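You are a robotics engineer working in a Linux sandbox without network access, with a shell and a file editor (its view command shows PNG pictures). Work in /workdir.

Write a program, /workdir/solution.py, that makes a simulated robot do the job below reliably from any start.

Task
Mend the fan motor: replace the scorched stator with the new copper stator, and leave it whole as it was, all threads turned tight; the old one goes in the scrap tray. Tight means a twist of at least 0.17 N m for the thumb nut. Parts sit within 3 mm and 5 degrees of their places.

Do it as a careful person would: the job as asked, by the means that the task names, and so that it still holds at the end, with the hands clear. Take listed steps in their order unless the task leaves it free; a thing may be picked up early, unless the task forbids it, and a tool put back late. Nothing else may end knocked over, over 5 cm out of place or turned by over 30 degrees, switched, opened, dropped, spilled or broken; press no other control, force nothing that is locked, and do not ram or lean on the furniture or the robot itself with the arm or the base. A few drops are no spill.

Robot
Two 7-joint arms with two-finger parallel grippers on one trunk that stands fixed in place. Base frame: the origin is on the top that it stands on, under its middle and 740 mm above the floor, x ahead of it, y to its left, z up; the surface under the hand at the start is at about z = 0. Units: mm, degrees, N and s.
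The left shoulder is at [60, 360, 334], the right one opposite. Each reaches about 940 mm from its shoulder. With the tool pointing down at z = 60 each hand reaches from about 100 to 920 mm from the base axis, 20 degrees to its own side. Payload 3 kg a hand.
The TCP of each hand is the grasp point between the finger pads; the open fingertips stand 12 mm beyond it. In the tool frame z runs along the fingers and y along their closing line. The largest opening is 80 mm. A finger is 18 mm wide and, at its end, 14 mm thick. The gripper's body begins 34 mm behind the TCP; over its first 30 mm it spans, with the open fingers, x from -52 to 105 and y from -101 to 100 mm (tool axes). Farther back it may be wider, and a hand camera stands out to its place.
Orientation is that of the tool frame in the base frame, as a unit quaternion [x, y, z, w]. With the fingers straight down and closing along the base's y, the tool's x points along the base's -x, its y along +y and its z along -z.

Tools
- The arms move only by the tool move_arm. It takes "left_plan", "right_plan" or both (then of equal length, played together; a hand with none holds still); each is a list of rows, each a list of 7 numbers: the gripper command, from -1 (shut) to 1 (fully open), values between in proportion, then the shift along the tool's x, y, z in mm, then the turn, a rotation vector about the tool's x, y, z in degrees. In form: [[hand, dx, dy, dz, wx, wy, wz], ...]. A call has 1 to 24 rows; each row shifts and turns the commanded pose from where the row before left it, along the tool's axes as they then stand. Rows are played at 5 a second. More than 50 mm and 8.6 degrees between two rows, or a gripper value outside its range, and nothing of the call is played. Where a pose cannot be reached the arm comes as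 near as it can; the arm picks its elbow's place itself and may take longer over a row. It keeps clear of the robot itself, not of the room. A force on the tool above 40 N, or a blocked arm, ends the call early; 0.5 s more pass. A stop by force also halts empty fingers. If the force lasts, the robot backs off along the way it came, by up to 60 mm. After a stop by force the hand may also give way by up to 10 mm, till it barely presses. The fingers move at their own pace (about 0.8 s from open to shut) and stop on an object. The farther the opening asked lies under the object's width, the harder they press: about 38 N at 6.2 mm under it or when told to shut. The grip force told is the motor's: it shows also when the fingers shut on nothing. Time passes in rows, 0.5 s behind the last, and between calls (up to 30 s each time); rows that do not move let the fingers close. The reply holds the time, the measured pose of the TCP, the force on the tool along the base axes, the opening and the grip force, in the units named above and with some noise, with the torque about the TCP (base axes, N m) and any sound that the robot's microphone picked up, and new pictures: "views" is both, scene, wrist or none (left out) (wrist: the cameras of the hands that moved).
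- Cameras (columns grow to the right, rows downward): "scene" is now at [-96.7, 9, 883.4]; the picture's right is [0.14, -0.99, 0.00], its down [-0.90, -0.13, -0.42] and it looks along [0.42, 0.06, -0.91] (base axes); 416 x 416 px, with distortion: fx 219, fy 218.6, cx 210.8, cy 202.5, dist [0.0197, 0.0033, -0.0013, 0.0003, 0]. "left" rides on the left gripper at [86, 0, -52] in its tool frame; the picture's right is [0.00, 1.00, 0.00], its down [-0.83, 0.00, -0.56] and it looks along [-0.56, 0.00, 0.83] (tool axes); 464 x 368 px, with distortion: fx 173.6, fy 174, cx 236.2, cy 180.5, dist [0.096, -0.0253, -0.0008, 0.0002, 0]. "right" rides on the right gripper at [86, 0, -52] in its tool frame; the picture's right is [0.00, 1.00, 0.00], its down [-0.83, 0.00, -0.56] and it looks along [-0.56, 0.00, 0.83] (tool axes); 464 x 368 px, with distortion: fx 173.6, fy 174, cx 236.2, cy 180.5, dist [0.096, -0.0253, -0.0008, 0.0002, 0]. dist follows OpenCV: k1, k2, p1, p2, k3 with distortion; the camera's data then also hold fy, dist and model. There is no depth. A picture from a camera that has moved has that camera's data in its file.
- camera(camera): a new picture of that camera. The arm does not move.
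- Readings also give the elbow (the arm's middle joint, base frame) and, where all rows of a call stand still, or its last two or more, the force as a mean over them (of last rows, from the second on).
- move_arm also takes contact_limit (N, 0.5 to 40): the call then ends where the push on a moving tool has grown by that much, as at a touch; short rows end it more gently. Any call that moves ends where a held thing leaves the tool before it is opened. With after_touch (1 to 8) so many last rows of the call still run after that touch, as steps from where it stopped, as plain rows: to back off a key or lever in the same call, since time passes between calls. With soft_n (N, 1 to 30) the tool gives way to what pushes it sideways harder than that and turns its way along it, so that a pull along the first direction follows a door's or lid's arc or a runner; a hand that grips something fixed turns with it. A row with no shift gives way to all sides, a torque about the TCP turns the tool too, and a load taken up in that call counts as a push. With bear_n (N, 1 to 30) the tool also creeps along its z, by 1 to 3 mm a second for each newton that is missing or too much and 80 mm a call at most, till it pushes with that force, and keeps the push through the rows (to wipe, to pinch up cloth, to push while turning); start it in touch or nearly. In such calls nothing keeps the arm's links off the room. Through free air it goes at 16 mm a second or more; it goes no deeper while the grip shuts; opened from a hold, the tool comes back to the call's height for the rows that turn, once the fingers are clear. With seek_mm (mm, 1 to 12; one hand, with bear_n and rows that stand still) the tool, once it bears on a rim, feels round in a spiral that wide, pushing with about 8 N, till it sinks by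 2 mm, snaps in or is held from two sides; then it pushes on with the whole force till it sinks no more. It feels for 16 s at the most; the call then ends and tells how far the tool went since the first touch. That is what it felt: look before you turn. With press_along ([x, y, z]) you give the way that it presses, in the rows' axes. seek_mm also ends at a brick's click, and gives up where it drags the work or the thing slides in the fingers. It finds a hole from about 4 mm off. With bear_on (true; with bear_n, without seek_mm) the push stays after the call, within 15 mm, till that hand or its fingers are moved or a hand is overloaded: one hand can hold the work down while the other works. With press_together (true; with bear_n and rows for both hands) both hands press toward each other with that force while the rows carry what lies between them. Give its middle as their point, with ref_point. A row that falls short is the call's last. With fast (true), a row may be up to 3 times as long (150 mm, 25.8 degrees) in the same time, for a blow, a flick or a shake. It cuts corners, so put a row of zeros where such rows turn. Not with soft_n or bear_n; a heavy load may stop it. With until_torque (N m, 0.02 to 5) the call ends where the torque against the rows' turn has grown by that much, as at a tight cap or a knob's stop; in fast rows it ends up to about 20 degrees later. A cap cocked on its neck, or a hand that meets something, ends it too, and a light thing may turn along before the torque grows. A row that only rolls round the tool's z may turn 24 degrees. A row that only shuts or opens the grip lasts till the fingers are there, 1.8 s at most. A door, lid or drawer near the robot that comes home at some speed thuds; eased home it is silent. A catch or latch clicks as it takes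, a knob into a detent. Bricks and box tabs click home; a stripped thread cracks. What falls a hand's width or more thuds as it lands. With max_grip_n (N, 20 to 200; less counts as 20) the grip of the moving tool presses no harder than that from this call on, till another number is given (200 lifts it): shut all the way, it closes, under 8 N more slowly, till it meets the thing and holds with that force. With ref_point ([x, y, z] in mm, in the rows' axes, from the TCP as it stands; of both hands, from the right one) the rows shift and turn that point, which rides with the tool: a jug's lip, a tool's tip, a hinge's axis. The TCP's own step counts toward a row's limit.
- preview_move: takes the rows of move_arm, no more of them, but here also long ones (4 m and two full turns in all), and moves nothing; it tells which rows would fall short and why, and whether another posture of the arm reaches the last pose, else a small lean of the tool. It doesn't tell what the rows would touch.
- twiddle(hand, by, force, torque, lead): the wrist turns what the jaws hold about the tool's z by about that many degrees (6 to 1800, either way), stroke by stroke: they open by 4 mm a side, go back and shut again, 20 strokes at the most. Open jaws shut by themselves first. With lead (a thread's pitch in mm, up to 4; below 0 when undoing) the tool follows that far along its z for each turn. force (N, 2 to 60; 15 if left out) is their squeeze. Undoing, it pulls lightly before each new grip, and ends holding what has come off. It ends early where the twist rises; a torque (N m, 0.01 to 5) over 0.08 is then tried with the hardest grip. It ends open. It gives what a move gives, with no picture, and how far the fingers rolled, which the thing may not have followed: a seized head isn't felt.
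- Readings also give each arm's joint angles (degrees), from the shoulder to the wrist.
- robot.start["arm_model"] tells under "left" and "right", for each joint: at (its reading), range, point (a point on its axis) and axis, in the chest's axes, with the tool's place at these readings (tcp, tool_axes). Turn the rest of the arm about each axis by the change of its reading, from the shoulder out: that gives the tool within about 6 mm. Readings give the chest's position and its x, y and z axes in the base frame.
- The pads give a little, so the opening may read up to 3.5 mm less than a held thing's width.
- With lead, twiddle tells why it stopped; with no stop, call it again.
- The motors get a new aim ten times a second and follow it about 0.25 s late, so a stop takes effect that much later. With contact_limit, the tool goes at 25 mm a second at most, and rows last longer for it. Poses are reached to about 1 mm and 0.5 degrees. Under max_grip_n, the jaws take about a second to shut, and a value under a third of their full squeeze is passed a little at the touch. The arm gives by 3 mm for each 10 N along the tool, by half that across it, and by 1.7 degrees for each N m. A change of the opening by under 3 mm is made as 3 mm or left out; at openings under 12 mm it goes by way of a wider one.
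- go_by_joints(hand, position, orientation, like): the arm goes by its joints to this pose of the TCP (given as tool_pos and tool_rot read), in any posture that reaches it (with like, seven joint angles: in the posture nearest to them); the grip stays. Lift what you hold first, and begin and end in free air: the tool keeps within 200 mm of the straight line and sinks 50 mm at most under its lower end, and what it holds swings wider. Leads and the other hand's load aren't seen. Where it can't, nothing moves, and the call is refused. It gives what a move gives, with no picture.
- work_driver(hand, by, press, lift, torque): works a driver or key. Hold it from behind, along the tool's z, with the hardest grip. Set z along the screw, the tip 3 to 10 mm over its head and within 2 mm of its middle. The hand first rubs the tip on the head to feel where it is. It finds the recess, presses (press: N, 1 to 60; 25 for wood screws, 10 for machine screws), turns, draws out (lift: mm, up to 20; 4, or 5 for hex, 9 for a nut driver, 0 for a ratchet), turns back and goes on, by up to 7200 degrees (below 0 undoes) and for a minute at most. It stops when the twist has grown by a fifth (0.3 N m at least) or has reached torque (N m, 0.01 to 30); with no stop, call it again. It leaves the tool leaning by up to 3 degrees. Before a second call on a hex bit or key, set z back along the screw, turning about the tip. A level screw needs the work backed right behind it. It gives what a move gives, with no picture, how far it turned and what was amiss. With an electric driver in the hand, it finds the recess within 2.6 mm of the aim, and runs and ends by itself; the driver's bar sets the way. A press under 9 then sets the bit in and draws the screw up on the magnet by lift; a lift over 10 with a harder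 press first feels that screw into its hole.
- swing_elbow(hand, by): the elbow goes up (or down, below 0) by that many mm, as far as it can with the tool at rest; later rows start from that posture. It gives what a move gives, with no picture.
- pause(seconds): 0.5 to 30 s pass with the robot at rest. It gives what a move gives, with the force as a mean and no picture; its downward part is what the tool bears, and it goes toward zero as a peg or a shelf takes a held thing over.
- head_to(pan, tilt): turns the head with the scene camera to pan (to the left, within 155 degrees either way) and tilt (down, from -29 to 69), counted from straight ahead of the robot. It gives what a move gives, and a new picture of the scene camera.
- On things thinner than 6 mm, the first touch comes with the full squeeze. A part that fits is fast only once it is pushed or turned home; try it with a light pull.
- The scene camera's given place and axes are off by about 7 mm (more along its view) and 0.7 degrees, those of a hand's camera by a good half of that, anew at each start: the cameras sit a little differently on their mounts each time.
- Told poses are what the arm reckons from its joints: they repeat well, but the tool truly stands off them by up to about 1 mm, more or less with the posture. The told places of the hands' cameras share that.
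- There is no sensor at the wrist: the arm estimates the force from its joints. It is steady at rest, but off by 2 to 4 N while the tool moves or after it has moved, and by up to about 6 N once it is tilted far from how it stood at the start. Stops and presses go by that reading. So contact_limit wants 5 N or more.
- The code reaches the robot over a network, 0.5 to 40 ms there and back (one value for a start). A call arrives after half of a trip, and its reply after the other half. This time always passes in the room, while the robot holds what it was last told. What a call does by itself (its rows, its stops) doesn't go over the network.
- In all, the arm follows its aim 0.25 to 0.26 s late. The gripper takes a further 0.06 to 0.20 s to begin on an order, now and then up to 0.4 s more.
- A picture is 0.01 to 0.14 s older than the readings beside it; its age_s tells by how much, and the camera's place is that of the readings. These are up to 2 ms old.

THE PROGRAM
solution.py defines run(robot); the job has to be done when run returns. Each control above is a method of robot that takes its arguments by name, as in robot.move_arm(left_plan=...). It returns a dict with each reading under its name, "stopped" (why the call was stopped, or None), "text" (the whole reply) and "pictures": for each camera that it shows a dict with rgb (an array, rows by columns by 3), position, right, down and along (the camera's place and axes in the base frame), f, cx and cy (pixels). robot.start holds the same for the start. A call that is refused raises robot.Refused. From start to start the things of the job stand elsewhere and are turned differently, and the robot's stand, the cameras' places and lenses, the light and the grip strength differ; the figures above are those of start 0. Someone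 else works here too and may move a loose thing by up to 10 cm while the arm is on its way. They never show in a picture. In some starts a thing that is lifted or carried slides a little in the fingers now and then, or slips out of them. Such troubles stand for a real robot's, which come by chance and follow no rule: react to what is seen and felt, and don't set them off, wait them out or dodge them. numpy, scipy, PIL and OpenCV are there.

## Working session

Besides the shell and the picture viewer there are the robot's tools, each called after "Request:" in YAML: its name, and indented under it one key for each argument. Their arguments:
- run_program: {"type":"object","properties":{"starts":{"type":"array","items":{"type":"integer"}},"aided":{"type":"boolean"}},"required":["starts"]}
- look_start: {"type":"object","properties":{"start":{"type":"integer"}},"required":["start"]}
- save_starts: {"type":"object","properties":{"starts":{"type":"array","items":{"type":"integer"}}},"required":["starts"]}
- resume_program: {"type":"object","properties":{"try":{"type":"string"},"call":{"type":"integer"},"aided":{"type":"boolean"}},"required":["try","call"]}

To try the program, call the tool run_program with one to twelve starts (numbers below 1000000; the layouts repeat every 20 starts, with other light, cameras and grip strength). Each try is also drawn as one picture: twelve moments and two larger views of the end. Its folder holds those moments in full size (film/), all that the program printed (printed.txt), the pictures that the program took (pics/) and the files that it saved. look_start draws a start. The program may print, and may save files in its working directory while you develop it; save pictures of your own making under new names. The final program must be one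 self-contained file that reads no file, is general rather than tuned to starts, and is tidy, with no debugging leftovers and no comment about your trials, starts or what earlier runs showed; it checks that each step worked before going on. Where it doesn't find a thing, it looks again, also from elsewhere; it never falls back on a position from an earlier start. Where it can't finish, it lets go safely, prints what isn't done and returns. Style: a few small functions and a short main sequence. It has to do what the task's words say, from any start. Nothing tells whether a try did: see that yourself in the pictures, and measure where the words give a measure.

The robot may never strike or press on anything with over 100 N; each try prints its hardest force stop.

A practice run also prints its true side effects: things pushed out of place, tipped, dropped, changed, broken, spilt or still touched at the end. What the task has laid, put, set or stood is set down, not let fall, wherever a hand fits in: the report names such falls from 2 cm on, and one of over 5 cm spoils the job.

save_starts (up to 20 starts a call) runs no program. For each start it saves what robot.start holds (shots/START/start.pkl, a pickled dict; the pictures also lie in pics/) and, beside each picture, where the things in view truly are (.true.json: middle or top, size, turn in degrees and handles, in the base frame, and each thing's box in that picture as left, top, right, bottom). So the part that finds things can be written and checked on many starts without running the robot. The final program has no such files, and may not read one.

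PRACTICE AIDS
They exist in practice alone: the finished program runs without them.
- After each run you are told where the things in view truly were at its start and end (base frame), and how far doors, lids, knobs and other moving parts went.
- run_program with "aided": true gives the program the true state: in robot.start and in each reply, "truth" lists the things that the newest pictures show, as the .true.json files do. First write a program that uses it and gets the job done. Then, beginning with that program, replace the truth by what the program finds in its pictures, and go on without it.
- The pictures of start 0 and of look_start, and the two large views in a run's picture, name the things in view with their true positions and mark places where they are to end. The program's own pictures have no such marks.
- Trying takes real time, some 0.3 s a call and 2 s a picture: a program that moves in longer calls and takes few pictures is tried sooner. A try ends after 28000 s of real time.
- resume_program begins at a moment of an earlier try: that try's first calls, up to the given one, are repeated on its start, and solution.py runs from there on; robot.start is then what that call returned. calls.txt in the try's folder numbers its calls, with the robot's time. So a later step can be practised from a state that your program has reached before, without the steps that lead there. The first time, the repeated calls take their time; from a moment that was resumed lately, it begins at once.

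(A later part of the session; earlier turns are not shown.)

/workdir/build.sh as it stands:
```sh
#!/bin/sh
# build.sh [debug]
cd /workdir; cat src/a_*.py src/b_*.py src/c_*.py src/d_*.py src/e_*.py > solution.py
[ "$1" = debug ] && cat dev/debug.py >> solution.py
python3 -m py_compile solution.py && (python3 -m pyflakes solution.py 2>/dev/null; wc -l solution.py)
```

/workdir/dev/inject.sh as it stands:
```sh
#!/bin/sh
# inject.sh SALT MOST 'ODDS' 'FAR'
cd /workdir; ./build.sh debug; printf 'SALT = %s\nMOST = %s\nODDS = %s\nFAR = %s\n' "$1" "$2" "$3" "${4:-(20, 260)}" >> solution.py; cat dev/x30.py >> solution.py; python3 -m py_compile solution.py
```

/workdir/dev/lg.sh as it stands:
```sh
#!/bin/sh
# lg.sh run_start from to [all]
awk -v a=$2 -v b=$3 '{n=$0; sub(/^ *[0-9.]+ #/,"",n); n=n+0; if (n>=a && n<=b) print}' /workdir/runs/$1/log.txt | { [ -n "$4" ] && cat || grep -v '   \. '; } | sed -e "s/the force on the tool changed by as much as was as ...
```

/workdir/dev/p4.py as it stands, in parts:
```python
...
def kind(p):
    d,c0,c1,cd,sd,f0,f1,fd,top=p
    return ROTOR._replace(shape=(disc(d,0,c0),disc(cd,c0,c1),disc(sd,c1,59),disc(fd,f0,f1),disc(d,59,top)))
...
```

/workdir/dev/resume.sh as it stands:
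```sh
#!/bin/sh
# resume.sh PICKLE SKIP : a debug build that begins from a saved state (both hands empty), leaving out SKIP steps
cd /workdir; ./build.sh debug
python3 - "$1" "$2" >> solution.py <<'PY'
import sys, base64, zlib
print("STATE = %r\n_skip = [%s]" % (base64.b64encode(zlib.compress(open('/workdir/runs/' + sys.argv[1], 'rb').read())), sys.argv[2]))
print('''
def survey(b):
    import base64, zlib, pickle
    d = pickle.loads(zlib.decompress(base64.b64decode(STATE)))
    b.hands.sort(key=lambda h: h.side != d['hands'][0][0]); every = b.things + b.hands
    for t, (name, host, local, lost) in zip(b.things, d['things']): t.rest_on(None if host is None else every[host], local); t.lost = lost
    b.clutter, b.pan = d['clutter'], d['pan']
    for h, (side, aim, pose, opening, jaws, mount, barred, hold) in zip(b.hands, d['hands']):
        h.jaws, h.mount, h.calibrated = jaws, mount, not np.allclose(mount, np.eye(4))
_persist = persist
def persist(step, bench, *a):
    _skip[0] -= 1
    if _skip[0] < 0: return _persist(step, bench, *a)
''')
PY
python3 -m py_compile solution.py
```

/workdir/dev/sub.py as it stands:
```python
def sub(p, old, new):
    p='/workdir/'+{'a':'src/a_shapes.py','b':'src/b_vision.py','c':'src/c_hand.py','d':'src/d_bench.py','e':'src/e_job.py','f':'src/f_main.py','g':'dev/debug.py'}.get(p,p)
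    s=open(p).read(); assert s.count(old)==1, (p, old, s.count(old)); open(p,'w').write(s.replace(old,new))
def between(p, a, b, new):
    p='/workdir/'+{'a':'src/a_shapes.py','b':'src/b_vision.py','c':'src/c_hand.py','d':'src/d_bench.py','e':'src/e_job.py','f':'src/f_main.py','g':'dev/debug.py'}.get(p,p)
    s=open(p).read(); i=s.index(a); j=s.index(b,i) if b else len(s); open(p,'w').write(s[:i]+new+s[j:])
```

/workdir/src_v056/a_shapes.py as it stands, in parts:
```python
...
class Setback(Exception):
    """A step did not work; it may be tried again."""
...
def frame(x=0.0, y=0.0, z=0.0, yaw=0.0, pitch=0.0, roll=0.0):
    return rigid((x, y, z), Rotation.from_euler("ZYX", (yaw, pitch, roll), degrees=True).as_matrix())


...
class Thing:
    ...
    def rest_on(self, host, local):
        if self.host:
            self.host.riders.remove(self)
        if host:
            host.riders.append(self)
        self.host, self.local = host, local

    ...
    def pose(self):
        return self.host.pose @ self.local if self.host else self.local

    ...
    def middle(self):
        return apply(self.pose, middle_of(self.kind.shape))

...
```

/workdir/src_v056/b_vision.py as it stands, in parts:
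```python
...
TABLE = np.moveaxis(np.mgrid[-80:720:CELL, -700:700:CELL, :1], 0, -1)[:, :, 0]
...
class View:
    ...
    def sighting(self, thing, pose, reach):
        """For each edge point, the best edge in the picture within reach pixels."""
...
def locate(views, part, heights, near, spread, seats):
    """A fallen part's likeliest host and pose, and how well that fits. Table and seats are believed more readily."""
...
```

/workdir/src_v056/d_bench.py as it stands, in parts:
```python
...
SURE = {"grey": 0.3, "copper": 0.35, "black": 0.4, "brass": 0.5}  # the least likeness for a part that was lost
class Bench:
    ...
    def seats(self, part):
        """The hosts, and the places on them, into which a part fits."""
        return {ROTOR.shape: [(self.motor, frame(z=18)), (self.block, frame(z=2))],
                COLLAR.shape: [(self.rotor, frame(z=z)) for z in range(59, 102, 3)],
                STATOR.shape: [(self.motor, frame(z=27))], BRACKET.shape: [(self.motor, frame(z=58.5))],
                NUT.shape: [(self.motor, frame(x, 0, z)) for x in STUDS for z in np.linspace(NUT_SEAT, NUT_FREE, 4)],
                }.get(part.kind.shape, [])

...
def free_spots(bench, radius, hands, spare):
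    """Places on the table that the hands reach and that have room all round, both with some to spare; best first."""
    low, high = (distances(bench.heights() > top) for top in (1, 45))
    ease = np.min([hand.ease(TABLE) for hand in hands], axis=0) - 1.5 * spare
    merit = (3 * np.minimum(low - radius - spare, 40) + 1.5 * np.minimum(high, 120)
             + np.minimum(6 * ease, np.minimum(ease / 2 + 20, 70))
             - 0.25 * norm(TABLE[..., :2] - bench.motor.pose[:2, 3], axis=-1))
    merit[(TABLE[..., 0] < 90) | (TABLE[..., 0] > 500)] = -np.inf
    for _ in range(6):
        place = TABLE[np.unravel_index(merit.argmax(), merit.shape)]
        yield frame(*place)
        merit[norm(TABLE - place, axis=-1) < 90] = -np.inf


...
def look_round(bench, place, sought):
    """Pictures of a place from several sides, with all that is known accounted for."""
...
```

Request:
run_program:
  starts: [275,281,283,285,287,290,292,294,297,299]
  aided: true

```text
start 275: the program crashed; ended at 1500 s after 486 calls; force stops 0; side effects: none; picture: runs/056_start275/film.png
truly, at the start (base frame, mm): motor base middle [200.0, 91.0, 52.0], turned -140.0 degrees; copper stator middle [416.0, 62.0, 20.0], turned 101.0 degrees; bearing bracket middle [200.0, 91.0, 82.0], turned -140.0 degrees; scorched stator middle [200.0, 91.0, 47.0], turned -140.0 degrees; scrap top [283.0, -85.0, 4.0], turned 21.0 degrees; fan motor leaflet middle [582.0, 53.0, 133.0], turned -95.0 degrees; rotor block middle [360.0, 170.0, 10.0], turned -90.0 degrees
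truly, at the end (base frame, mm): motor base middle [200.0, 90.0, 52.0], turned -140.0 degrees; copper stator middle [416.0, 62.0, 20.0], turned 101.0 degrees; rotor middle [327.0, 34.0, 22.0], turned -129.0 degrees; thrust collar middle [338.0, 26.0, 24.0], turned -130.0 degrees; bearing bracket middle [341.0, 308.0, 25.0], turned -166.0 degrees; thumb nut middle [350.0, 25.0, 7.0], turned 71.0 degrees; thumb nut middle [381.0, -29.0, 7.0], turned 178.0 degrees; scorched stator middle [200.0, 90.0, 47.0], turned -140.0 degrees; scrap top [283.0, -85.0, 4.0], turned 21.0 degrees; scrap tray middle [283.0, -85.0, 11.0], turned 21.0 degrees; rotor block middle [360.0, 170.0, 10.0], turned -90.0 degrees; fan motor leaflet middle [582.0, 53.0, 133.0], turned -95.0 degrees
Trying again: the rotor slipped out of the fingers.
Trying again: I do not find the collar.
Traceback (most recent call last):
  File "solution.py", line 1569, in persist
    tidy(bench)
    ~~~~^^^^^^^
  File "solution.py", line 1543, in tidy
    find(bench, thing)
    ~~~~^^^^^^^^^^^^^^
  File "solution.py", line 1804, in g
    r = f(*a, **k)
  File "solution.py", line 1186, in find
    raise Setback(f"I do not find the {part.name}")
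<run_path>.Setback: I do not find the collar

During handling of the above exception, another exception occurred:

Traceback (most recent call last):
  File "solution.py", line 1854, in run
    try: _run(_Spy(robot))
         ~~~~^^^^^^^^^^^^^
  File "solution.py", line 1890, in _run
    _job(_Dropper(robot))
    ~~~~^^^^^^^^^^^^^^^^^
  File "solution.py", line 1759, in run
    persist(steps[0][1], bench, *steps[0][2:])
    ~~~~~~~^^^^^^^^^^^^^^^^^^^^^^^^^^^^^^^^^^^
  File "solution.py", line 1804, in g
    r = f(*a, **k)
  File "solution.py", line 1575, in persist
    print(f"Trying again: {setback}.")
    ~~~~~^^^^^^^^^^^^^^^^^^^^^^^^^^^^^
  File "solution.py", line 1851, in print
    if 'I do not find' in a[0] and 'SALT' in globals(): raise RuntimeError('stopping early')
                                                        ^^^^^^^^^^^^^^^^^^^^^^^^^^^^^^^^^^^^
RuntimeError: stopping early

start 281: the program ran to its end; ended at 2347 s after 1075 calls; force stops 2, the hardest at 40 N; side effects: none; picture: runs/056_start281/film.png
truly, at the start (base frame, mm): motor base middle [325.0, -93.0, 52.0], turned -94.0 degrees; copper stator middle [164.0, -1.0, 20.0], turned 153.0 degrees; bearing bracket middle [325.0, -93.0, 82.0], turned -94.0 degrees; thumb nut middle [322.0, -141.0, 101.0], turned -94.0 degrees; scorched stator middle [325.0, -93.0, 47.0], turned -94.0 degrees; scrap top [170.0, -135.0, 4.0], turned -50.0 degrees; fan motor leaflet middle [562.0, 2.0, 133.0], turned -88.0 degrees; iron yoke middle [380.0, -540.0, 12.0], turned -90.0 degrees; fibre spacer middle [292.0, -498.0, 20.0], turned -90.0 degrees; primary coil middle [290.0, -405.0, 14.0], turned -90.0 degrees; fibre spacer middle [292.0, -582.0, 20.0], turned -90.0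 degrees; transformer leaflet middle [569.0, -750.0, 133.0], turned -90.0 degrees; spacer board middle [250.0, -540.0, 9.0], turned -90.0 degrees
truly, at the end (base frame, mm): motor base middle [324.0, -93.0, 52.0], turned -95.0 degrees; copper stator middle [324.0, -93.0, 47.0], turned 175.0 degrees; rotor middle [323.0, -93.0, 71.0], turned 134.0 degrees; bearing bracket middle [324.0, -92.0, 82.0], turned -95.0 degrees; thumb nut middle [327.0, -45.0, 101.0], turned -120.0 degrees; thumb nut middle [320.0, -141.0, 101.0], turned -126.0 degrees; scorched stator middle [171.0, -134.0, 24.0], turned -125.0 degrees; scrap top [170.0, -135.0, 4.0], turned -50.0 degrees
Trying again: the bracket slipped out of the fingers.
Trying again: the rotor slipped out of the fingers.
Trying again: the right hand was stopped: stopped in row 15 (right hand): the force on the tool passed its limit at 40 N (the readings are from after the stop); the commanded pose is now the measured one.
Trying again: the new stator is not where it was.

start 283: the program ran to its end; ended at 1760 s after 868 calls; force stops 0; side effects: none; picture: runs/056_start283/film.png
truly, at the start (base frame, mm): motor base middle [328.0, 31.0, 52.0], turned -117.0 degrees; copper stator middle [190.0, 109.0, 20.0], turned -106.0 degrees; bearing bracket middle [328.0, 31.0, 82.0], turned -117.0 degrees; thumb nut middle [306.0, -11.0, 101.0], turned -117.0 degrees; scorched stator middle [328.0, 31.0, 47.0], turned -117.0 degrees; scrap top [112.0, -154.0, 4.0], turned -42.0 degrees; fan motor leaflet middle [534.0, 99.0, 133.0], turned -91.0 degrees; rotor block middle [310.0, 220.0, 10.0], turned -90.0 degrees; primary coil middle [290.0, -455.0, 14.0], turned -90.0 degrees
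truly, at the end (base frame, mm): motor base middle [328.0, 32.0, 52.0], turned -117.0 degrees; copper stator middle [328.0, 32.0, 47.0], turned 153.0 degrees; rotor middle [328.0, 32.0, 71.0], turned -12.0 degrees; bearing bracket middle [328.0, 32.0, 82.0], turned -117.0 degrees; thumb nut middle [350.0, 74.0, 101.0], turned -175.0 degrees; thumb nut middle [306.0, -11.0, 101.0], turned -16.0 degrees; scorched stator middle [113.0, -154.0, 24.0], turned -146.0 degrees; scrap top [112.0, -154.0, 4.0], turned -42.0 degrees
Trying again: the scorched stator slipped out of the fingers.
Trying again: the new stator slipped out of the fingers.
Trying again: the rotor slipped out of the fingers.

start 285: the program ran to its end; ended at 1679 s after 824 calls; force stops 0; side effects: none; picture: runs/056_start285/film.png
truly, at the start (base frame, mm): motor base middle [150.0, 51.0, 52.0], turned -80.0 degrees; copper stator middle [298.0, -19.0, 20.0], turned 18.0 degrees; bearing bracket middle [150.0, 51.0, 82.0], turned -80.0 degrees; thumb nut middle [141.0, 98.0, 101.0], turned -80.0 degrees; thumb nut middle [158.0, 3.0, 101.0], turned -80.0 degrees; scorched stator middle [150.0, 51.0, 47.0], turned -80.0 degrees; scrap top [290.0, -170.0, 4.0], turned -90.0 degrees; fan motor leaflet middle [579.0, 51.0, 133.0], turned -91.0 degrees; rotor block middle [360.0, 270.0, 10.0], turned -90.0 degrees; scrap tray middle [290.0, -170.0, 11.0], turned -90.0 degrees
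truly, at the end (base frame, mm): motor base middle [148.0, 50.0, 52.0], turned -80.0 degrees; copper stator middle [148.0, 49.0, 47.0], turned -80.0 degrees; rotor middle [148.0, 50.0, 71.0], turned -82.0 degrees; bearing bracket middle [148.0, 49.0, 82.0], turned 100.0 degrees; thumb nut middle [140.0, 97.0, 101.0], turned 33.0 degrees; thumb nut middle [157.0, 3.0, 101.0], turned -142.0 degrees; scorched stator middle [290.0, -170.0, 24.0], turned -120.0 degrees; scrap top [290.0, -170.0, 4.0], turned -90.0 degrees
Trying again: the thumb nut slipped out of the fingers.
Trying again: the rotor slipped out of the fingers.
Trying again: the scorched stator slipped out of the fingers.
Trying again: the bracket is not where it was.

start 287: the program ran to its end; ended at 1283 s after 724 calls; force stops 0; side effects: none; picture: runs/056_start287/film.png
truly, at the start (base frame, mm): motor base middle [188.0, 138.0, 52.0], turned -115.0 degrees; copper stator middle [295.0, -67.0, 20.0], turned -169.0 degrees; bearing bracket middle [188.0, 138.0, 82.0], turned -115.0 degrees; thumb nut middle [208.0, 182.0, 101.0], turned -115.0 degrees; thumb nut middle [168.0, 95.0, 101.0], turned -115.0 degrees; scorched stator middle [188.0, 138.0, 47.0], turned -115.0 degrees; scrap top [152.0, -163.0, 4.0], turned -132.0 degrees; fan motor leaflet middle [570.0, -41.0, 133.0], turned -99.0 degrees; rotor block middle [360.0, 170.0, 10.0], turned -90.0 degrees
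truly, at the end (base frame, mm): motor base middle [187.0, 138.0, 52.0], turned -116.0 degrees; copper stator middle [186.0, 138.0, 47.0], turned 154.0 degrees; rotor middle [187.0, 138.0, 71.0], turned -115.0 degrees; bearing bracket middle [186.0, 138.0, 82.0], turned 64.0 degrees; thumb nut middle [208.0, 181.0, 101.0], turned 117.0 degrees; thumb nut middle [166.0, 95.0, 101.0], turned -127.0 degrees; scorched stator middle [152.0, -162.0, 24.0], turned -117.0 degrees; scrap top [152.0, -163.0, 4.0], turned -132.0 degrees
Trying again: the bracket slipped out of the fingers.

start 290: the program ran to its end; ended at 1882 s after 901 calls; force stops 0; side effects: none; picture: runs/056_start290/film.png
truly, at the start (base frame, mm): motor base middle [166.0, 67.0, 52.0], turned -113.0 degrees; copper stator middle [324.0, 26.0, 20.0], turned -29.0 degrees; bearing bracket middle [166.0, 67.0, 82.0], turned -113.0 degrees; thumb nut middle [185.0, 111.0, 101.0], turned -113.0 degrees; thumb nut middle [147.0, 22.0, 101.0], turned -113.0 degrees; scorched stator middle [166.0, 67.0, 47.0], turned -113.0 degrees; scrap top [290.0, -170.0, 4.0], turned -90.0 degrees; fan motor leaflet middle [542.0, 160.0, 133.0], turned -100.0 degrees; rotor block middle [360.0, 270.0, 10.0], turned -90.0 degrees; scrap tray middle [290.0, -170.0, 11.0], turned -90.0 degrees; primary coil middle [340.0, -405.0, 14.0], turned -90.0 degrees
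truly, at the end (base frame, mm): motor base middle [164.0, 64.0, 52.0], turned -115.0 degrees; copper stator middle [163.0, 64.0, 47.0], turned -25.0 degrees; rotor middle [163.0, 64.0, 71.0], turned -126.0 degrees; bearing bracket middle [163.0, 65.0, 82.0], turned -116.0 degrees; thumb nut middle [184.0, 108.0, 101.0], turned -133.0 degrees; thumb nut middle [143.0, 21.0, 101.0], turned 48.0 degrees; scorched stator middle [291.0, -170.0, 24.0], turned -135.0 degrees; scrap top [290.0, -170.0, 4.0], turned -90.0 degrees
Trying again: the bracket slipped out of the fingers.
Trying again: the scorched stator slipped out of the fingers.
Trying again: the rotor slipped out of the fingers.
solution.py:1805: UserWarning: Gimbal lock detected. Setting third angle to zero since it is not possible to uniquely determine all angles.
  if after: after(r, *a, **k)

start 292: the program ran to its end; ended at 1309 s after 701 calls; force stops 0; side effects: none; picture: runs/056_start292/film.png
truly, at the start (base frame, mm): motor base middle [357.0, 27.0, 52.0], turned -81.0 degrees; copper stator middle [137.0, 230.0, 20.0], turned -144.0 degrees; bearing bracket middle [357.0, 27.0, 82.0], turned -81.0 degrees; thumb nut middle [350.0, 75.0, 101.0], turned -81.0 degrees; thumb nut middle [364.0, -20.0, 101.0], turned -81.0 degrees; scorched stator middle [357.0, 27.0, 47.0], turned -81.0 degrees; scrap top [290.0, -170.0, 4.0], turned -90.0 degrees; fan motor leaflet middle [614.0, 145.0, 133.0], turned -92.0 degrees; primary coil middle [340.0, -405.0, 14.0], turned -90.0 degrees; iron yoke middle [430.0, -540.0, 12.0], turned -90.0 degrees; rotor block middle [360.0, 270.0, 10.0], turned -90.0 degrees; fibre spacer middle [342.0, -498.0, 20.0], turned -90.0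 degrees
truly, at the end (base frame, mm): motor base middle [358.0, 29.0, 52.0], turned -82.0 degrees; copper stator middle [359.0, 29.0, 47.0], turned -172.0 degrees; rotor middle [359.0, 29.0, 71.0], turned -90.0 degrees; bearing bracket middle [359.0, 29.0, 82.0], turned -82.0 degrees; thumb nut middle [351.0, 77.0, 101.0], turned -66.0 degrees; thumb nut middle [365.0, -18.0, 101.0], turned -165.0 degrees; scorched stator middle [291.0, -169.0, 24.0], turned -75.0 degrees; scrap top [290.0, -170.0, 4.0], turned -90.0 degrees
Trying again: the bracket slipped out of the fingers.
Trying again: the rotor slipped out of the fingers.

start 294: the program ran to its end; ended at 2104 s after 1011 calls; force stops 0; side effects: none; picture: runs/056_start294/film.png
truly, at the start (base frame, mm): motor base middle [154.0, 110.0, 52.0], turned -64.0 degrees; copper stator middle [295.0, -182.0, 20.0], turned 55.0 degrees; bearing bracket middle [154.0, 110.0, 82.0], turned -64.0 degrees; thumb nut middle [134.0, 153.0, 101.0], turned -64.0 degrees; thumb nut middle [175.0, 67.0, 101.0], turned -64.0 degrees; scorched stator middle [154.0, 110.0, 47.0], turned -64.0 degrees; scrap top [149.0, -122.0, 4.0], turned -115.0 degrees; fan motor leaflet middle [554.0, 96.0, 133.0], turned -89.0 degrees
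truly, at the end (base frame, mm): motor base middle [154.0, 110.0, 52.0], turned -65.0 degrees; copper stator middle [154.0, 110.0, 47.0], turned 25.0 degrees; rotor middle [154.0, 110.0, 71.0], turned 104.0 degrees; bearing bracket middle [154.0, 110.0, 82.0], turned 115.0 degrees; thumb nut middle [133.0, 153.0, 101.0], turned -108.0 degrees; thumb nut middle [174.0, 66.0, 101.0], turned 133.0 degrees; scorched stator middle [150.0, -121.0, 24.0], turned -70.0 degrees; scrap top [149.0, -122.0, 4.0], turned -115.0 degrees
Trying again: the scorched stator slipped out of the fingers.
Trying again: the new stator slipped out of the fingers.
Trying again: the rotor slipped out of the fingers.
Trying again: the bracket slipped out of the fingers.

start 297: the program crashed; ended at 1847 s after 693 calls; force stops 0; side effects: none; picture: runs/056_start297/film.png
truly, at the start (base frame, mm): motor base middle [317.0, 25.0, 52.0], turned -149.0 degrees; copper stator middle [161.0, -117.0, 20.0], turned -32.0 degrees; bearing bracket middle [317.0, 25.0, 82.0], turned -149.0 degrees; thumb nut middle [358.0, 50.0, 101.0], turned -149.0 degrees; thumb nut middle [276.0, 0.0, 101.0], turned -149.0 degrees; scorched stator middle [317.0, 25.0, 47.0], turned -149.0 degrees; scrap top [290.0, -170.0, 4.0], turned -90.0 degrees; fan motor leaflet middle [588.0, 162.0, 133.0], turned -97.0 degrees; rotor block middle [360.0, 270.0, 10.0], turned -90.0 degrees; primary coil middle [340.0, -405.0, 14.0], turned -90.0 degrees; iron yoke middle [430.0, -540.0, 12.0], turned -90.0 degrees; fibre spacer middle [342.0, -498.0, 20.0], turned -90.0 degrees
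truly, at the end (base frame, mm): motor base middle [317.0, 25.0, 52.0], turned -148.0 degrees; copper stator middle [309.0, 21.0, 55.0], turned -149.0 degrees; rotor middle [365.0, 300.0, 55.0], turned -31.0 degrees; thrust collar middle [365.0, 300.0, 66.0], turned 98.0 degrees; bearing bracket middle [201.0, 128.0, 25.0], turned -165.0 degrees; thumb nut middle [401.0, -108.0, 7.0], turned 141.0 degrees; thumb nut middle [305.0, 180.0, 7.0], turned -58.0 degrees; scorched stator middle [291.0, -170.0, 24.0], turned -180.0 degrees; scrap top [290.0, -170.0, 4.0], turned -90.0 degrees; scrap tray middle [290.0, -170.0, 11.0], turned -90.0 degrees
Trying again: the rotor slipped out of the fingers.
Trying again: the new stator slipped out of the fingers.
Trying again: I do not find the new stator.
Traceback (most recent call last):
  File "solution.py", line 1569, in persist
    tidy(bench)
    ~~~~^^^^^^^
  File "solution.py", line 1543, in tidy
    find(bench, thing)
    ~~~~^^^^^^^^^^^^^^
  File "solution.py", line 1804, in g
    r = f(*a, **k)
  File "solution.py", line 1186, in find
    raise Setback(f"I do not find the {part.name}")
<run_path>.Setback: I do not find the new stator

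During handling of the above exception, another exception occurred:

Traceback (most recent call last):
  File "solution.py", line 1854, in run
    try: _run(_Spy(robot))
         ~~~~^^^^^^^^^^^^^
  File "solution.py", line 1890, in _run
    _job(_Dropper(robot))
    ~~~~^^^^^^^^^^^^^^^^^
  File "solution.py", line 1759, in run
    persist(steps[0][1], bench, *steps[0][2:])
    ~~~~~~~^^^^^^^^^^^^^^^^^^^^^^^^^^^^^^^^^^^
  File "solution.py", line 1804, in g
    r = f(*a, **k)
  File "solution.py", line 1575, in persist
    print(f"Trying again: {setback}.")
    ~~~~~^^^^^^^^^^^^^^^^^^^^^^^^^^^^^
  File "solution.py", line 1851, in print
    if 'I do not find' in a[0] and 'SALT' in globals(): raise RuntimeError('stopping early')
                                                        ^^^^^^^^^^^^^^^^^^^^^^^^^^^^^^^^^^^^
RuntimeError: stopping early

start 299: the program ran to its end; ended at 1490 s after 785 calls; force stops 0; side effects: none; picture: runs/056_start299/film.png
truly, at the start (base frame, mm): motor base middle [47.0, 167.0, 52.0], turned -19.0 degrees; copper stator middle [144.0, 1.0, 20.0], turned -136.0 degrees; bearing bracket middle [47.0, 167.0, 82.0], turned -19.0 degrees; thumb nut middle [2.0, 183.0, 101.0], turned -19.0 degrees; thumb nut middle [92.0, 152.0, 101.0], turned -19.0 degrees; scorched stator middle [47.0, 167.0, 47.0], turned -19.0 degrees; scrap top [240.0, -120.0, 4.0], turned -90.0 degrees; fan motor leaflet middle [502.0, 158.0, 133.0], turned -88.0 degrees; rotor block middle [310.0, 320.0, 10.0], turned -90.0 degrees
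truly, at the end (base frame, mm): motor base middle [54.0, 145.0, 52.0], turned -24.0 degrees; copper stator middle [54.0, 145.0, 47.0], turned -114.0 degrees; rotor middle [54.0, 145.0, 71.0], turned -25.0 degrees; bearing bracket middle [55.0, 145.0, 82.0], turned -24.0 degrees; thumb nut middle [10.0, 164.0, 101.0], turned -45.0 degrees; thumb nut middle [98.0, 125.0, 101.0], turned 110.0 degrees; scorched stator middle [242.0, -120.0, 24.0], turned -15.0 degrees; scrap top [240.0, -120.0, 4.0], turned -90.0 degrees
Trying again: the thumb nut slipped out of the fingers.
Trying again: the bracket slipped out of the fingers.
Trying again: the rotor slipped out of the fingers.
Trying again: the bracket slipped out of the fingers.
```

```bash
cd /workdir && grep -h 'locate\|FOUND\|LOST' runs/056_start275/log.txt | sed 's/  */ /g; s/, / /g' | cut -c1-140 | head -12; echo; grep -h 'locate new\|FOUND\|LOST\|INJECT' runs/056_start297/log.txt | sed 's/  */ /g; s/, / /g' | cut -c1-140 | tail -n +8 | head -16
```

```text
 423.5 #245 LOST rotor at [-74.0 59.0 32.0]
 448.8 #258 locate rotor 4 70 None [285.3 63.8 9.9 53.7 0.0 78.0] fit 0.36 err [ 0.1 -0.9 -1. ] yaw 0.0 tilt 78
 485.0 #267 locate rotor 8 25 None [285.2 63.6 9.9 53.9 0.0 78.0] fit 0.37 err [ 0.1 -0.9 -1.1] yaw 0.0 tilt 78
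 485.0 #267 FOUND rotor None [-61.0 126.0 21.0] tilt 78 fit 0.37 err [ 0.1 -0.9 -1.1] yaw 0.0 tilt 78
 485.0 #267 LOST collar at [-74.0 59.0 91.0]
 533.2 #276 locate collar 4 70 None [331.8 146.0 8.0 -14.3 0.0 90.0] fit 0.32 err [ -7.5 115.2 -16. ] yaw 0.0 tilt 79
 580.3 #285 locate collar 4 70 None [334.1 144.1 9.0 -82.9 -0.0 90.0] fit 0.16 err [ -8.9 117.5 -15. ] yaw 0.0 tilt 79
 628.9 #294 locate collar 4 70 None [334.4 144.5 9.1 -89.5 0.0 90.0] fit 0.14 err [ -8.6 118.4 -14.9] yaw 0.0 tilt 79
 680.3 #303 locate collar 4 70 None [358.8 147.9 39.6 114.2 -51.8 160.5] fit 0.25 err [ 20.8 126. 12.7] yaw 0.0 tilt 79
 731.5 #312 locate collar 4 70 None [330.2 145.5 7.4 2.1 -0.0 90.0] fit 0.19 err [ -7.6 114.5 -16.6] yaw 0.0 tilt 79
 791.2 #327 locate collar 4 70 rotor [334.2 27.9 22.8 53.9 0.0 78.0] fit 0.23 err [ 0.2 -1. -0.1] yaw 0.0 tilt 79
 841.2 #336 locate collar 8 25 rotor [334.2 27.9 22.8 53.9 0.0 78.0] fit 0.15 err [ 0.2 -1. -0.1] yaw 0.0 tilt 79

 616.5 #318 LOST collar at [-184.0 -209.0 60.0]
 667.8 #327 FOUND collar rotor [-184.0 -209.0 65.0] tilt 0 fit 0.67 err [-1.2 1.1 -0.2] yaw 0.0 tilt 0
 878.5 #445 INJECT new stator
 901.1 #455 LOST new stator at [-1.0 1.0 115.0]
 915.5 #464 locate new stator 4 70 None [302.9 18.5 35.1 -148.6 -18.2 0.1] fit 0.32 err [-0.8 0.8 -0.9] yaw 0.4 tilt 162
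 915.5 #464 locate new stator 4 25 None [300.6 16.9 35.1 121.5 0.1 26.5] fit 0.26 err [-0.8 0.7 -2. ] yaw 0.5 tilt 162
 965.0 #473 locate new stator 4 70 None [302.9 18.7 35.0 -148.3 -18.3 -0.5] fit 0.29 err [-0.6 0.9 -1. ] yaw 0.7 tilt 162
 965.0 #473 locate new stator 4 25 None [302.9 18.7 35.0 -58.5 0.5 -18.2] fit 0.29 err [-0.6 0.9 -1. ] yaw 0.5 tilt 162
1016.1 #482 locate new stator 4 70 None [302.7 18.3 35.0 -148.6 -18.4 -0.1] fit 0.31 err [-0.9 0.6 -1. ] yaw 0.4 tilt 162
1052.9 #491 locate new stator 8 25 None [303.0 18.3 35.2 121.3 0.2 18.2] fit 0.31 err [-0.7 0.6 -0.8] yaw 0.3 tilt 162
1106.4 #503 locate new stator 4 70 None [303.3 18.3 35.3 -148.8 -18.0 0.2] fit 0.33 err [-0.5 0.5 -0.7] yaw 0.2 tilt 162
1145.7 #515 locate new stator 8 25 None [303.2 18.2 35.6 -148.7 -18.2 0.2] fit 0.34 err [-0.4 0.6 -0.4] yaw 0.3 tilt 162
1194.1 #524 locate new stator 4 70 None [302.8 18.2 34.5 -148.5 -18.5 -0.1] fit 0.36 err [-0.8 0.5 -1.5] yaw 0.5 tilt 162
1229.7 #533 locate new stator 8 25 None [303.0 18.3 35.2 -148.7 -18.4 0.4] fit 0.35 err [-0.7 0.7 -0.9] yaw 0.3 tilt 162
1287.3 #548 locate new stator 4 70 None [303.5 18.8 35.9 -148.5 -17.4 0.0] fit 0.28 err [-0.4 0.9 -0.1] yaw 0.5 tilt 162
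1322.3 #557 locate new stator 8 25 None [303.4 18.5 35.6 -148.6 -17.7 0.3] fit 0.34 err [-0.4 0.8 -0.3] yaw 0.4 tilt 162
```

```bash
cd /workdir && python3 - <<'EOF'
import sys; sys.path.insert(0,'dev')
from sub import *
between('d', 'def find(bench, part):', None, '''def sightings_at(bench, part, place):
    """Looks for a lost part about a place, then closely where it may be; yields how sure it is of a host and pose."""
    views, near = look_round(bench, place, part), place[:2]
    for spread in (70, 25) if len(views) > 1 else ():
        if norm(near - place[:2]) > 30:
            views += look_round(bench, part.middle, part)
        heights = cv2.erode(bench.heights(), np.ones((2, 2)))
        host, local, fit = locate(views, part, heights, near, spread, bench.seats(part))
        part.local = host.pose @ local if host else local
        near, surety = part.middle[:2], fit - (0.3 if host else SURE[part.kind.colour])
        yield surety, host, local
        if surety < -0.08:
            return


def find(bench, part):
    """Looks for a lost part about its last place, then all over the table; failing that, takes the best guess."""
    last, sightings = part.middle, [(-0.1, None, None)]
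    places = sorted(product((110, 280, 450), range(-340, 341, 170), (20,)), key=lambda place: norm(last - place))
    likely = [bench.rotor.middle] * (part is bench.collar) + [last, bench.motor.middle + (0, 0, 50)]
    for place in np.array(likely + places):
        sightings += sightings_at(bench, part, place)
        if sightings[-1][0] > 0:
            _, host, local = sightings[-1]
            break
    else:
        _, host, local = max(sightings, key=lambda sighting: sighting[0])
    if local is None:
        part.local = frame(*last)
        raise Setback(f"I do not find the {part.name}")
    part.lost = False
    part.rest_on(host, local)
''')
EOF
ls runs/056_start297/setback* runs/056_start275/setback*; dev/resume.sh 056_start297/setback_0450.pkl 5
```

```text
runs/056_start275/setback_0234.pkl
runs/056_start275/setback_0486.pkl
runs/056_start297/setback_0243.pkl
runs/056_start297/setback_0450.pkl
runs/056_start297/setback_0693.pkl
1867 solution.py
```

Request:
resume_program:
  try: "056_start297"
  call: 450
  aided: true

```text
start 297: the program ran to its end; ended at 2466 s after 570 calls; force stops 0; side effects: none; picture: runs/057_start297/film.png
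truly, at the start (base frame, mm): motor base middle [317.0, 25.0, 52.0], turned -149.0 degrees; copper stator middle [161.0, -117.0, 20.0], turned -32.0 degrees; bearing bracket middle [317.0, 25.0, 82.0], turned -149.0 degrees; thumb nut middle [358.0, 50.0, 101.0], turned -149.0 degrees; thumb nut middle [276.0, 0.0, 101.0], turned -149.0 degrees; scorched stator middle [317.0, 25.0, 47.0], turned -149.0 degrees; scrap top [290.0, -170.0, 4.0], turned -90.0 degrees; fan motor leaflet middle [588.0, 162.0, 133.0], turned -97.0 degrees; rotor block middle [360.0, 270.0, 10.0], turned -90.0 degrees; primary coil middle [340.0, -405.0, 14.0], turned -90.0 degrees; iron yoke middle [430.0, -540.0, 12.0], turned -90.0 degrees; fibre spacer middle [342.0, -498.0, 20.0], turned -90.0 degrees
truly, at the end (base frame, mm): motor base middle [316.0, 26.0, 52.0], turned -149.0 degrees; copper stator middle [316.0, 26.0, 47.0], turned 121.0 degrees; rotor middle [316.0, 26.0, 71.0], turned -38.0 degrees; bearing bracket middle [316.0, 27.0, 82.0], turned -149.0 degrees; thumb nut middle [357.0, 51.0, 101.0], turned -20.0 degrees; thumb nut middle [275.0, 1.0, 101.0], turned -34.0 degrees; scorched stator middle [291.0, -170.0, 24.0], turned -180.0 degrees; scrap top [290.0, -170.0, 4.0], turned -90.0 degrees
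Trying again: the new stator is not where it was.
```

```bash
cd /workdir && grep -h 'FOUND\|ODD\|PRINT' runs/057_start297/log.txt | sed 's/  */ /g; s/, / /g' | cut -c1-130; n=$(grep -m1 -o '#[0-9]* PRINT.*was stopped' runs/056_start281/log.txt | grep -o '^#[0-9]*' | tr -dc 0-9); W=200 dev/lg.sh 056_start281 $((n-7)) $((n)) all | grep -v preview | cut -c8-160;  grep -h 'FOUND\|ODD\|STEP\|survey' runs/056_start281/log.txt | awk -v n=$n '{m=$2; sub("#","",m); if (m+0<n && (m+0>n-60 || /survey/)) print}' | sed 's/  */ /g; s/, / /g' | cut -c1-220
```

```text
1872.2 #244 FOUND new stator None [9.0 -1.0 53.0] tilt 18 fit 0.19 err [-0.6 0.7 -1. ] yaw 0.3 tilt 162
1895.2 #255 ODD new stator 56 [314.0 24.0 68.0 211.0 7.0 0.0] o 55.9 rest 0
1938.3 #278 FOUND new stator None [-41.0 281.0 18.0] tilt 0 fit 0.65 err [-0.4 1.1 -0.9] yaw 0.1 tilt 180
1973.0 #283 PRINT Trying again: the new stator is not where it was.
2044.8 #307 FOUND new stator None [7.0 359.0 18.0] tilt 0 fit 0.64 err [-1.2 0.6 -0.8] yaw 0.3 tilt 180
#569 r move 1 pic [517.5 -473.2 189.9 151.8 0.1 0.1] o 79.9 F [1.1 -0.6 -1.2] Tz 0.08 q [-19 0 6 142 0 37 -165] 
#569 locate rotor 4 70 None [514.2 -517.2 9.4 -164.7 0.0 78.0] fit 0.34 err [-0.5 -0.2 -1.5] yaw 0.0 tilt 79
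#569 locate rotor 4 25 None [514.3 -517.1 9.5 -164.6 0.0 78.0] fit 0.34 err [-0.5 -0.1 -1.5] yaw 0.0 tilt 79
#569 FOUND rotor None [358.0 205.0 20.0] tilt 78 fit 0.34 err [-0.5 -0.1 -1.5] yaw 0.0 tilt 79
#569 LOST collar at [314.0 190.0 31.0]
#570 r move 24 [506.8 -501.9 150.1 -2.2 0.1 -0.0] o 79.9 F [0.4 0.8 -1.5] Tz 0.1 q [-12 5 -5 143 0 31 -15] 
#571 r move 14 [501.6 -517.6 150.1 -88.6 0.0 -0.2] o 79.9 F [0.5 0.9 -2.0] Tz 0.11 q [-8 5 -11 143 1 31 67] 
#572 r move 1 pic [501.6 -517.5 150.2 -88.5 0.0 -0.2] o 79.9 F [0.4 1.0 -1.9] Tz 0.11 q [-8 5 -11 143 1 31 67] 
#573 r move 11 [515.4 -544.1 150.3 -28.5 0.0 0.0] o 79.9 F [-0.5 -0.1 0.0] Tz 0.04 q [-14 8 -7 139 1 32 5] 
#574 r move 1 pic [515.5 -544.0 150.3 -28.7 0.0 0.0] o 79.9 F [-0.2 -0.2 0.1] Tz 0.02 q [-14 8 -7 139 2 32 5] 
#575 r move 15 [534.7 -521.0 151.6 51.9 -1.4 -2.3] o 79.9 F [-0.3 -0.2 -2.1] Tz 0.0 q [-20 8 1 139 0 29 -71] ['stopped in row 15: the force on the tool p
#576 r move 3 {'contact_limit': 30} [535.3 -522.8 151.1 35.7 0.0 0.3] o 79.9 F [1.3 0.6 -1.5] Tz 0.17 q [-18 9 0 136 0 33 -55] 
#576 PRINT Trying again: the right hand was stopped: stopped in row 15: the force on the tool passed its limit at 40 N (the readings are from after the s
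 19.1 #8 survey right [('leaflet' [547.0 3.0 -88.0]) ('scrap tray' [178.0 -130.0 -50.0]) ('motor' [331.0 -89.0 -93.0]) ('rotor block' [316.0 270.0 -90.0]) ('new stator' [187.0 -7.0 -88.0])]
1172.0 #533 FOUND collar rotor [-104.0 -132.0 31.0] tilt 78 fit 0.56 err [-0.6 -0.6 -0.1] yaw 0.0 tilt 90
1216.6 #542 ODD rotor 30 [222.0 -41.0 24.0 108.0 -2.0 0.0] o 29.2 rest 78
1268.0 #569 FOUND rotor None [358.0 205.0 20.0] tilt 78 fit 0.34 err [-0.5 -0.1 -1.5] yaw 0.0 tilt 79
```

```bash
cd /workdir && python3 - <<'EOF'
import sys; sys.path.insert(0,'dev')
from sub import *
sub('d', '''    merit[(TABLE[..., 0] < 90) | (TABLE[..., 0] > 500)] = -np.inf
''', '''    merit[(np.abs(TABLE[..., :2] - (295, 0)) > (205, 380)).any(-1)] = -np.inf
''')
EOF
grep -h -B1 ' lower ' runs/04[79]_start*/log.txt runs/053_start*/log.txt | grep -o '} \[[-0-9., ]*\]' | tr -d '}[],' | awk '$3<45 {if ($2>mx) mx=$2; if ($2<mn) mn=$2; n++} END {print n, mn, mx}'; sed -i "s/if 'I do not find' in a\[0\] and 'SALT' in globals()/if 'I do not find' in a[0] and 'SALT' in globals() and _S.setdefault('nf', []).append(1) is None and len(_S['nf']) > 1/" dev/debug.py; rm -rf src_v058; cp -r src src_v058; dev/inject.sh 23 2 "{'thumb nut':0.15,'bracket':0.4,'rotor':0.45,'scorched stator':0.3,'new stator':0.5}" '(15, 260)'
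```

```text
158 -336.3 363.7
1867 solution.py
```

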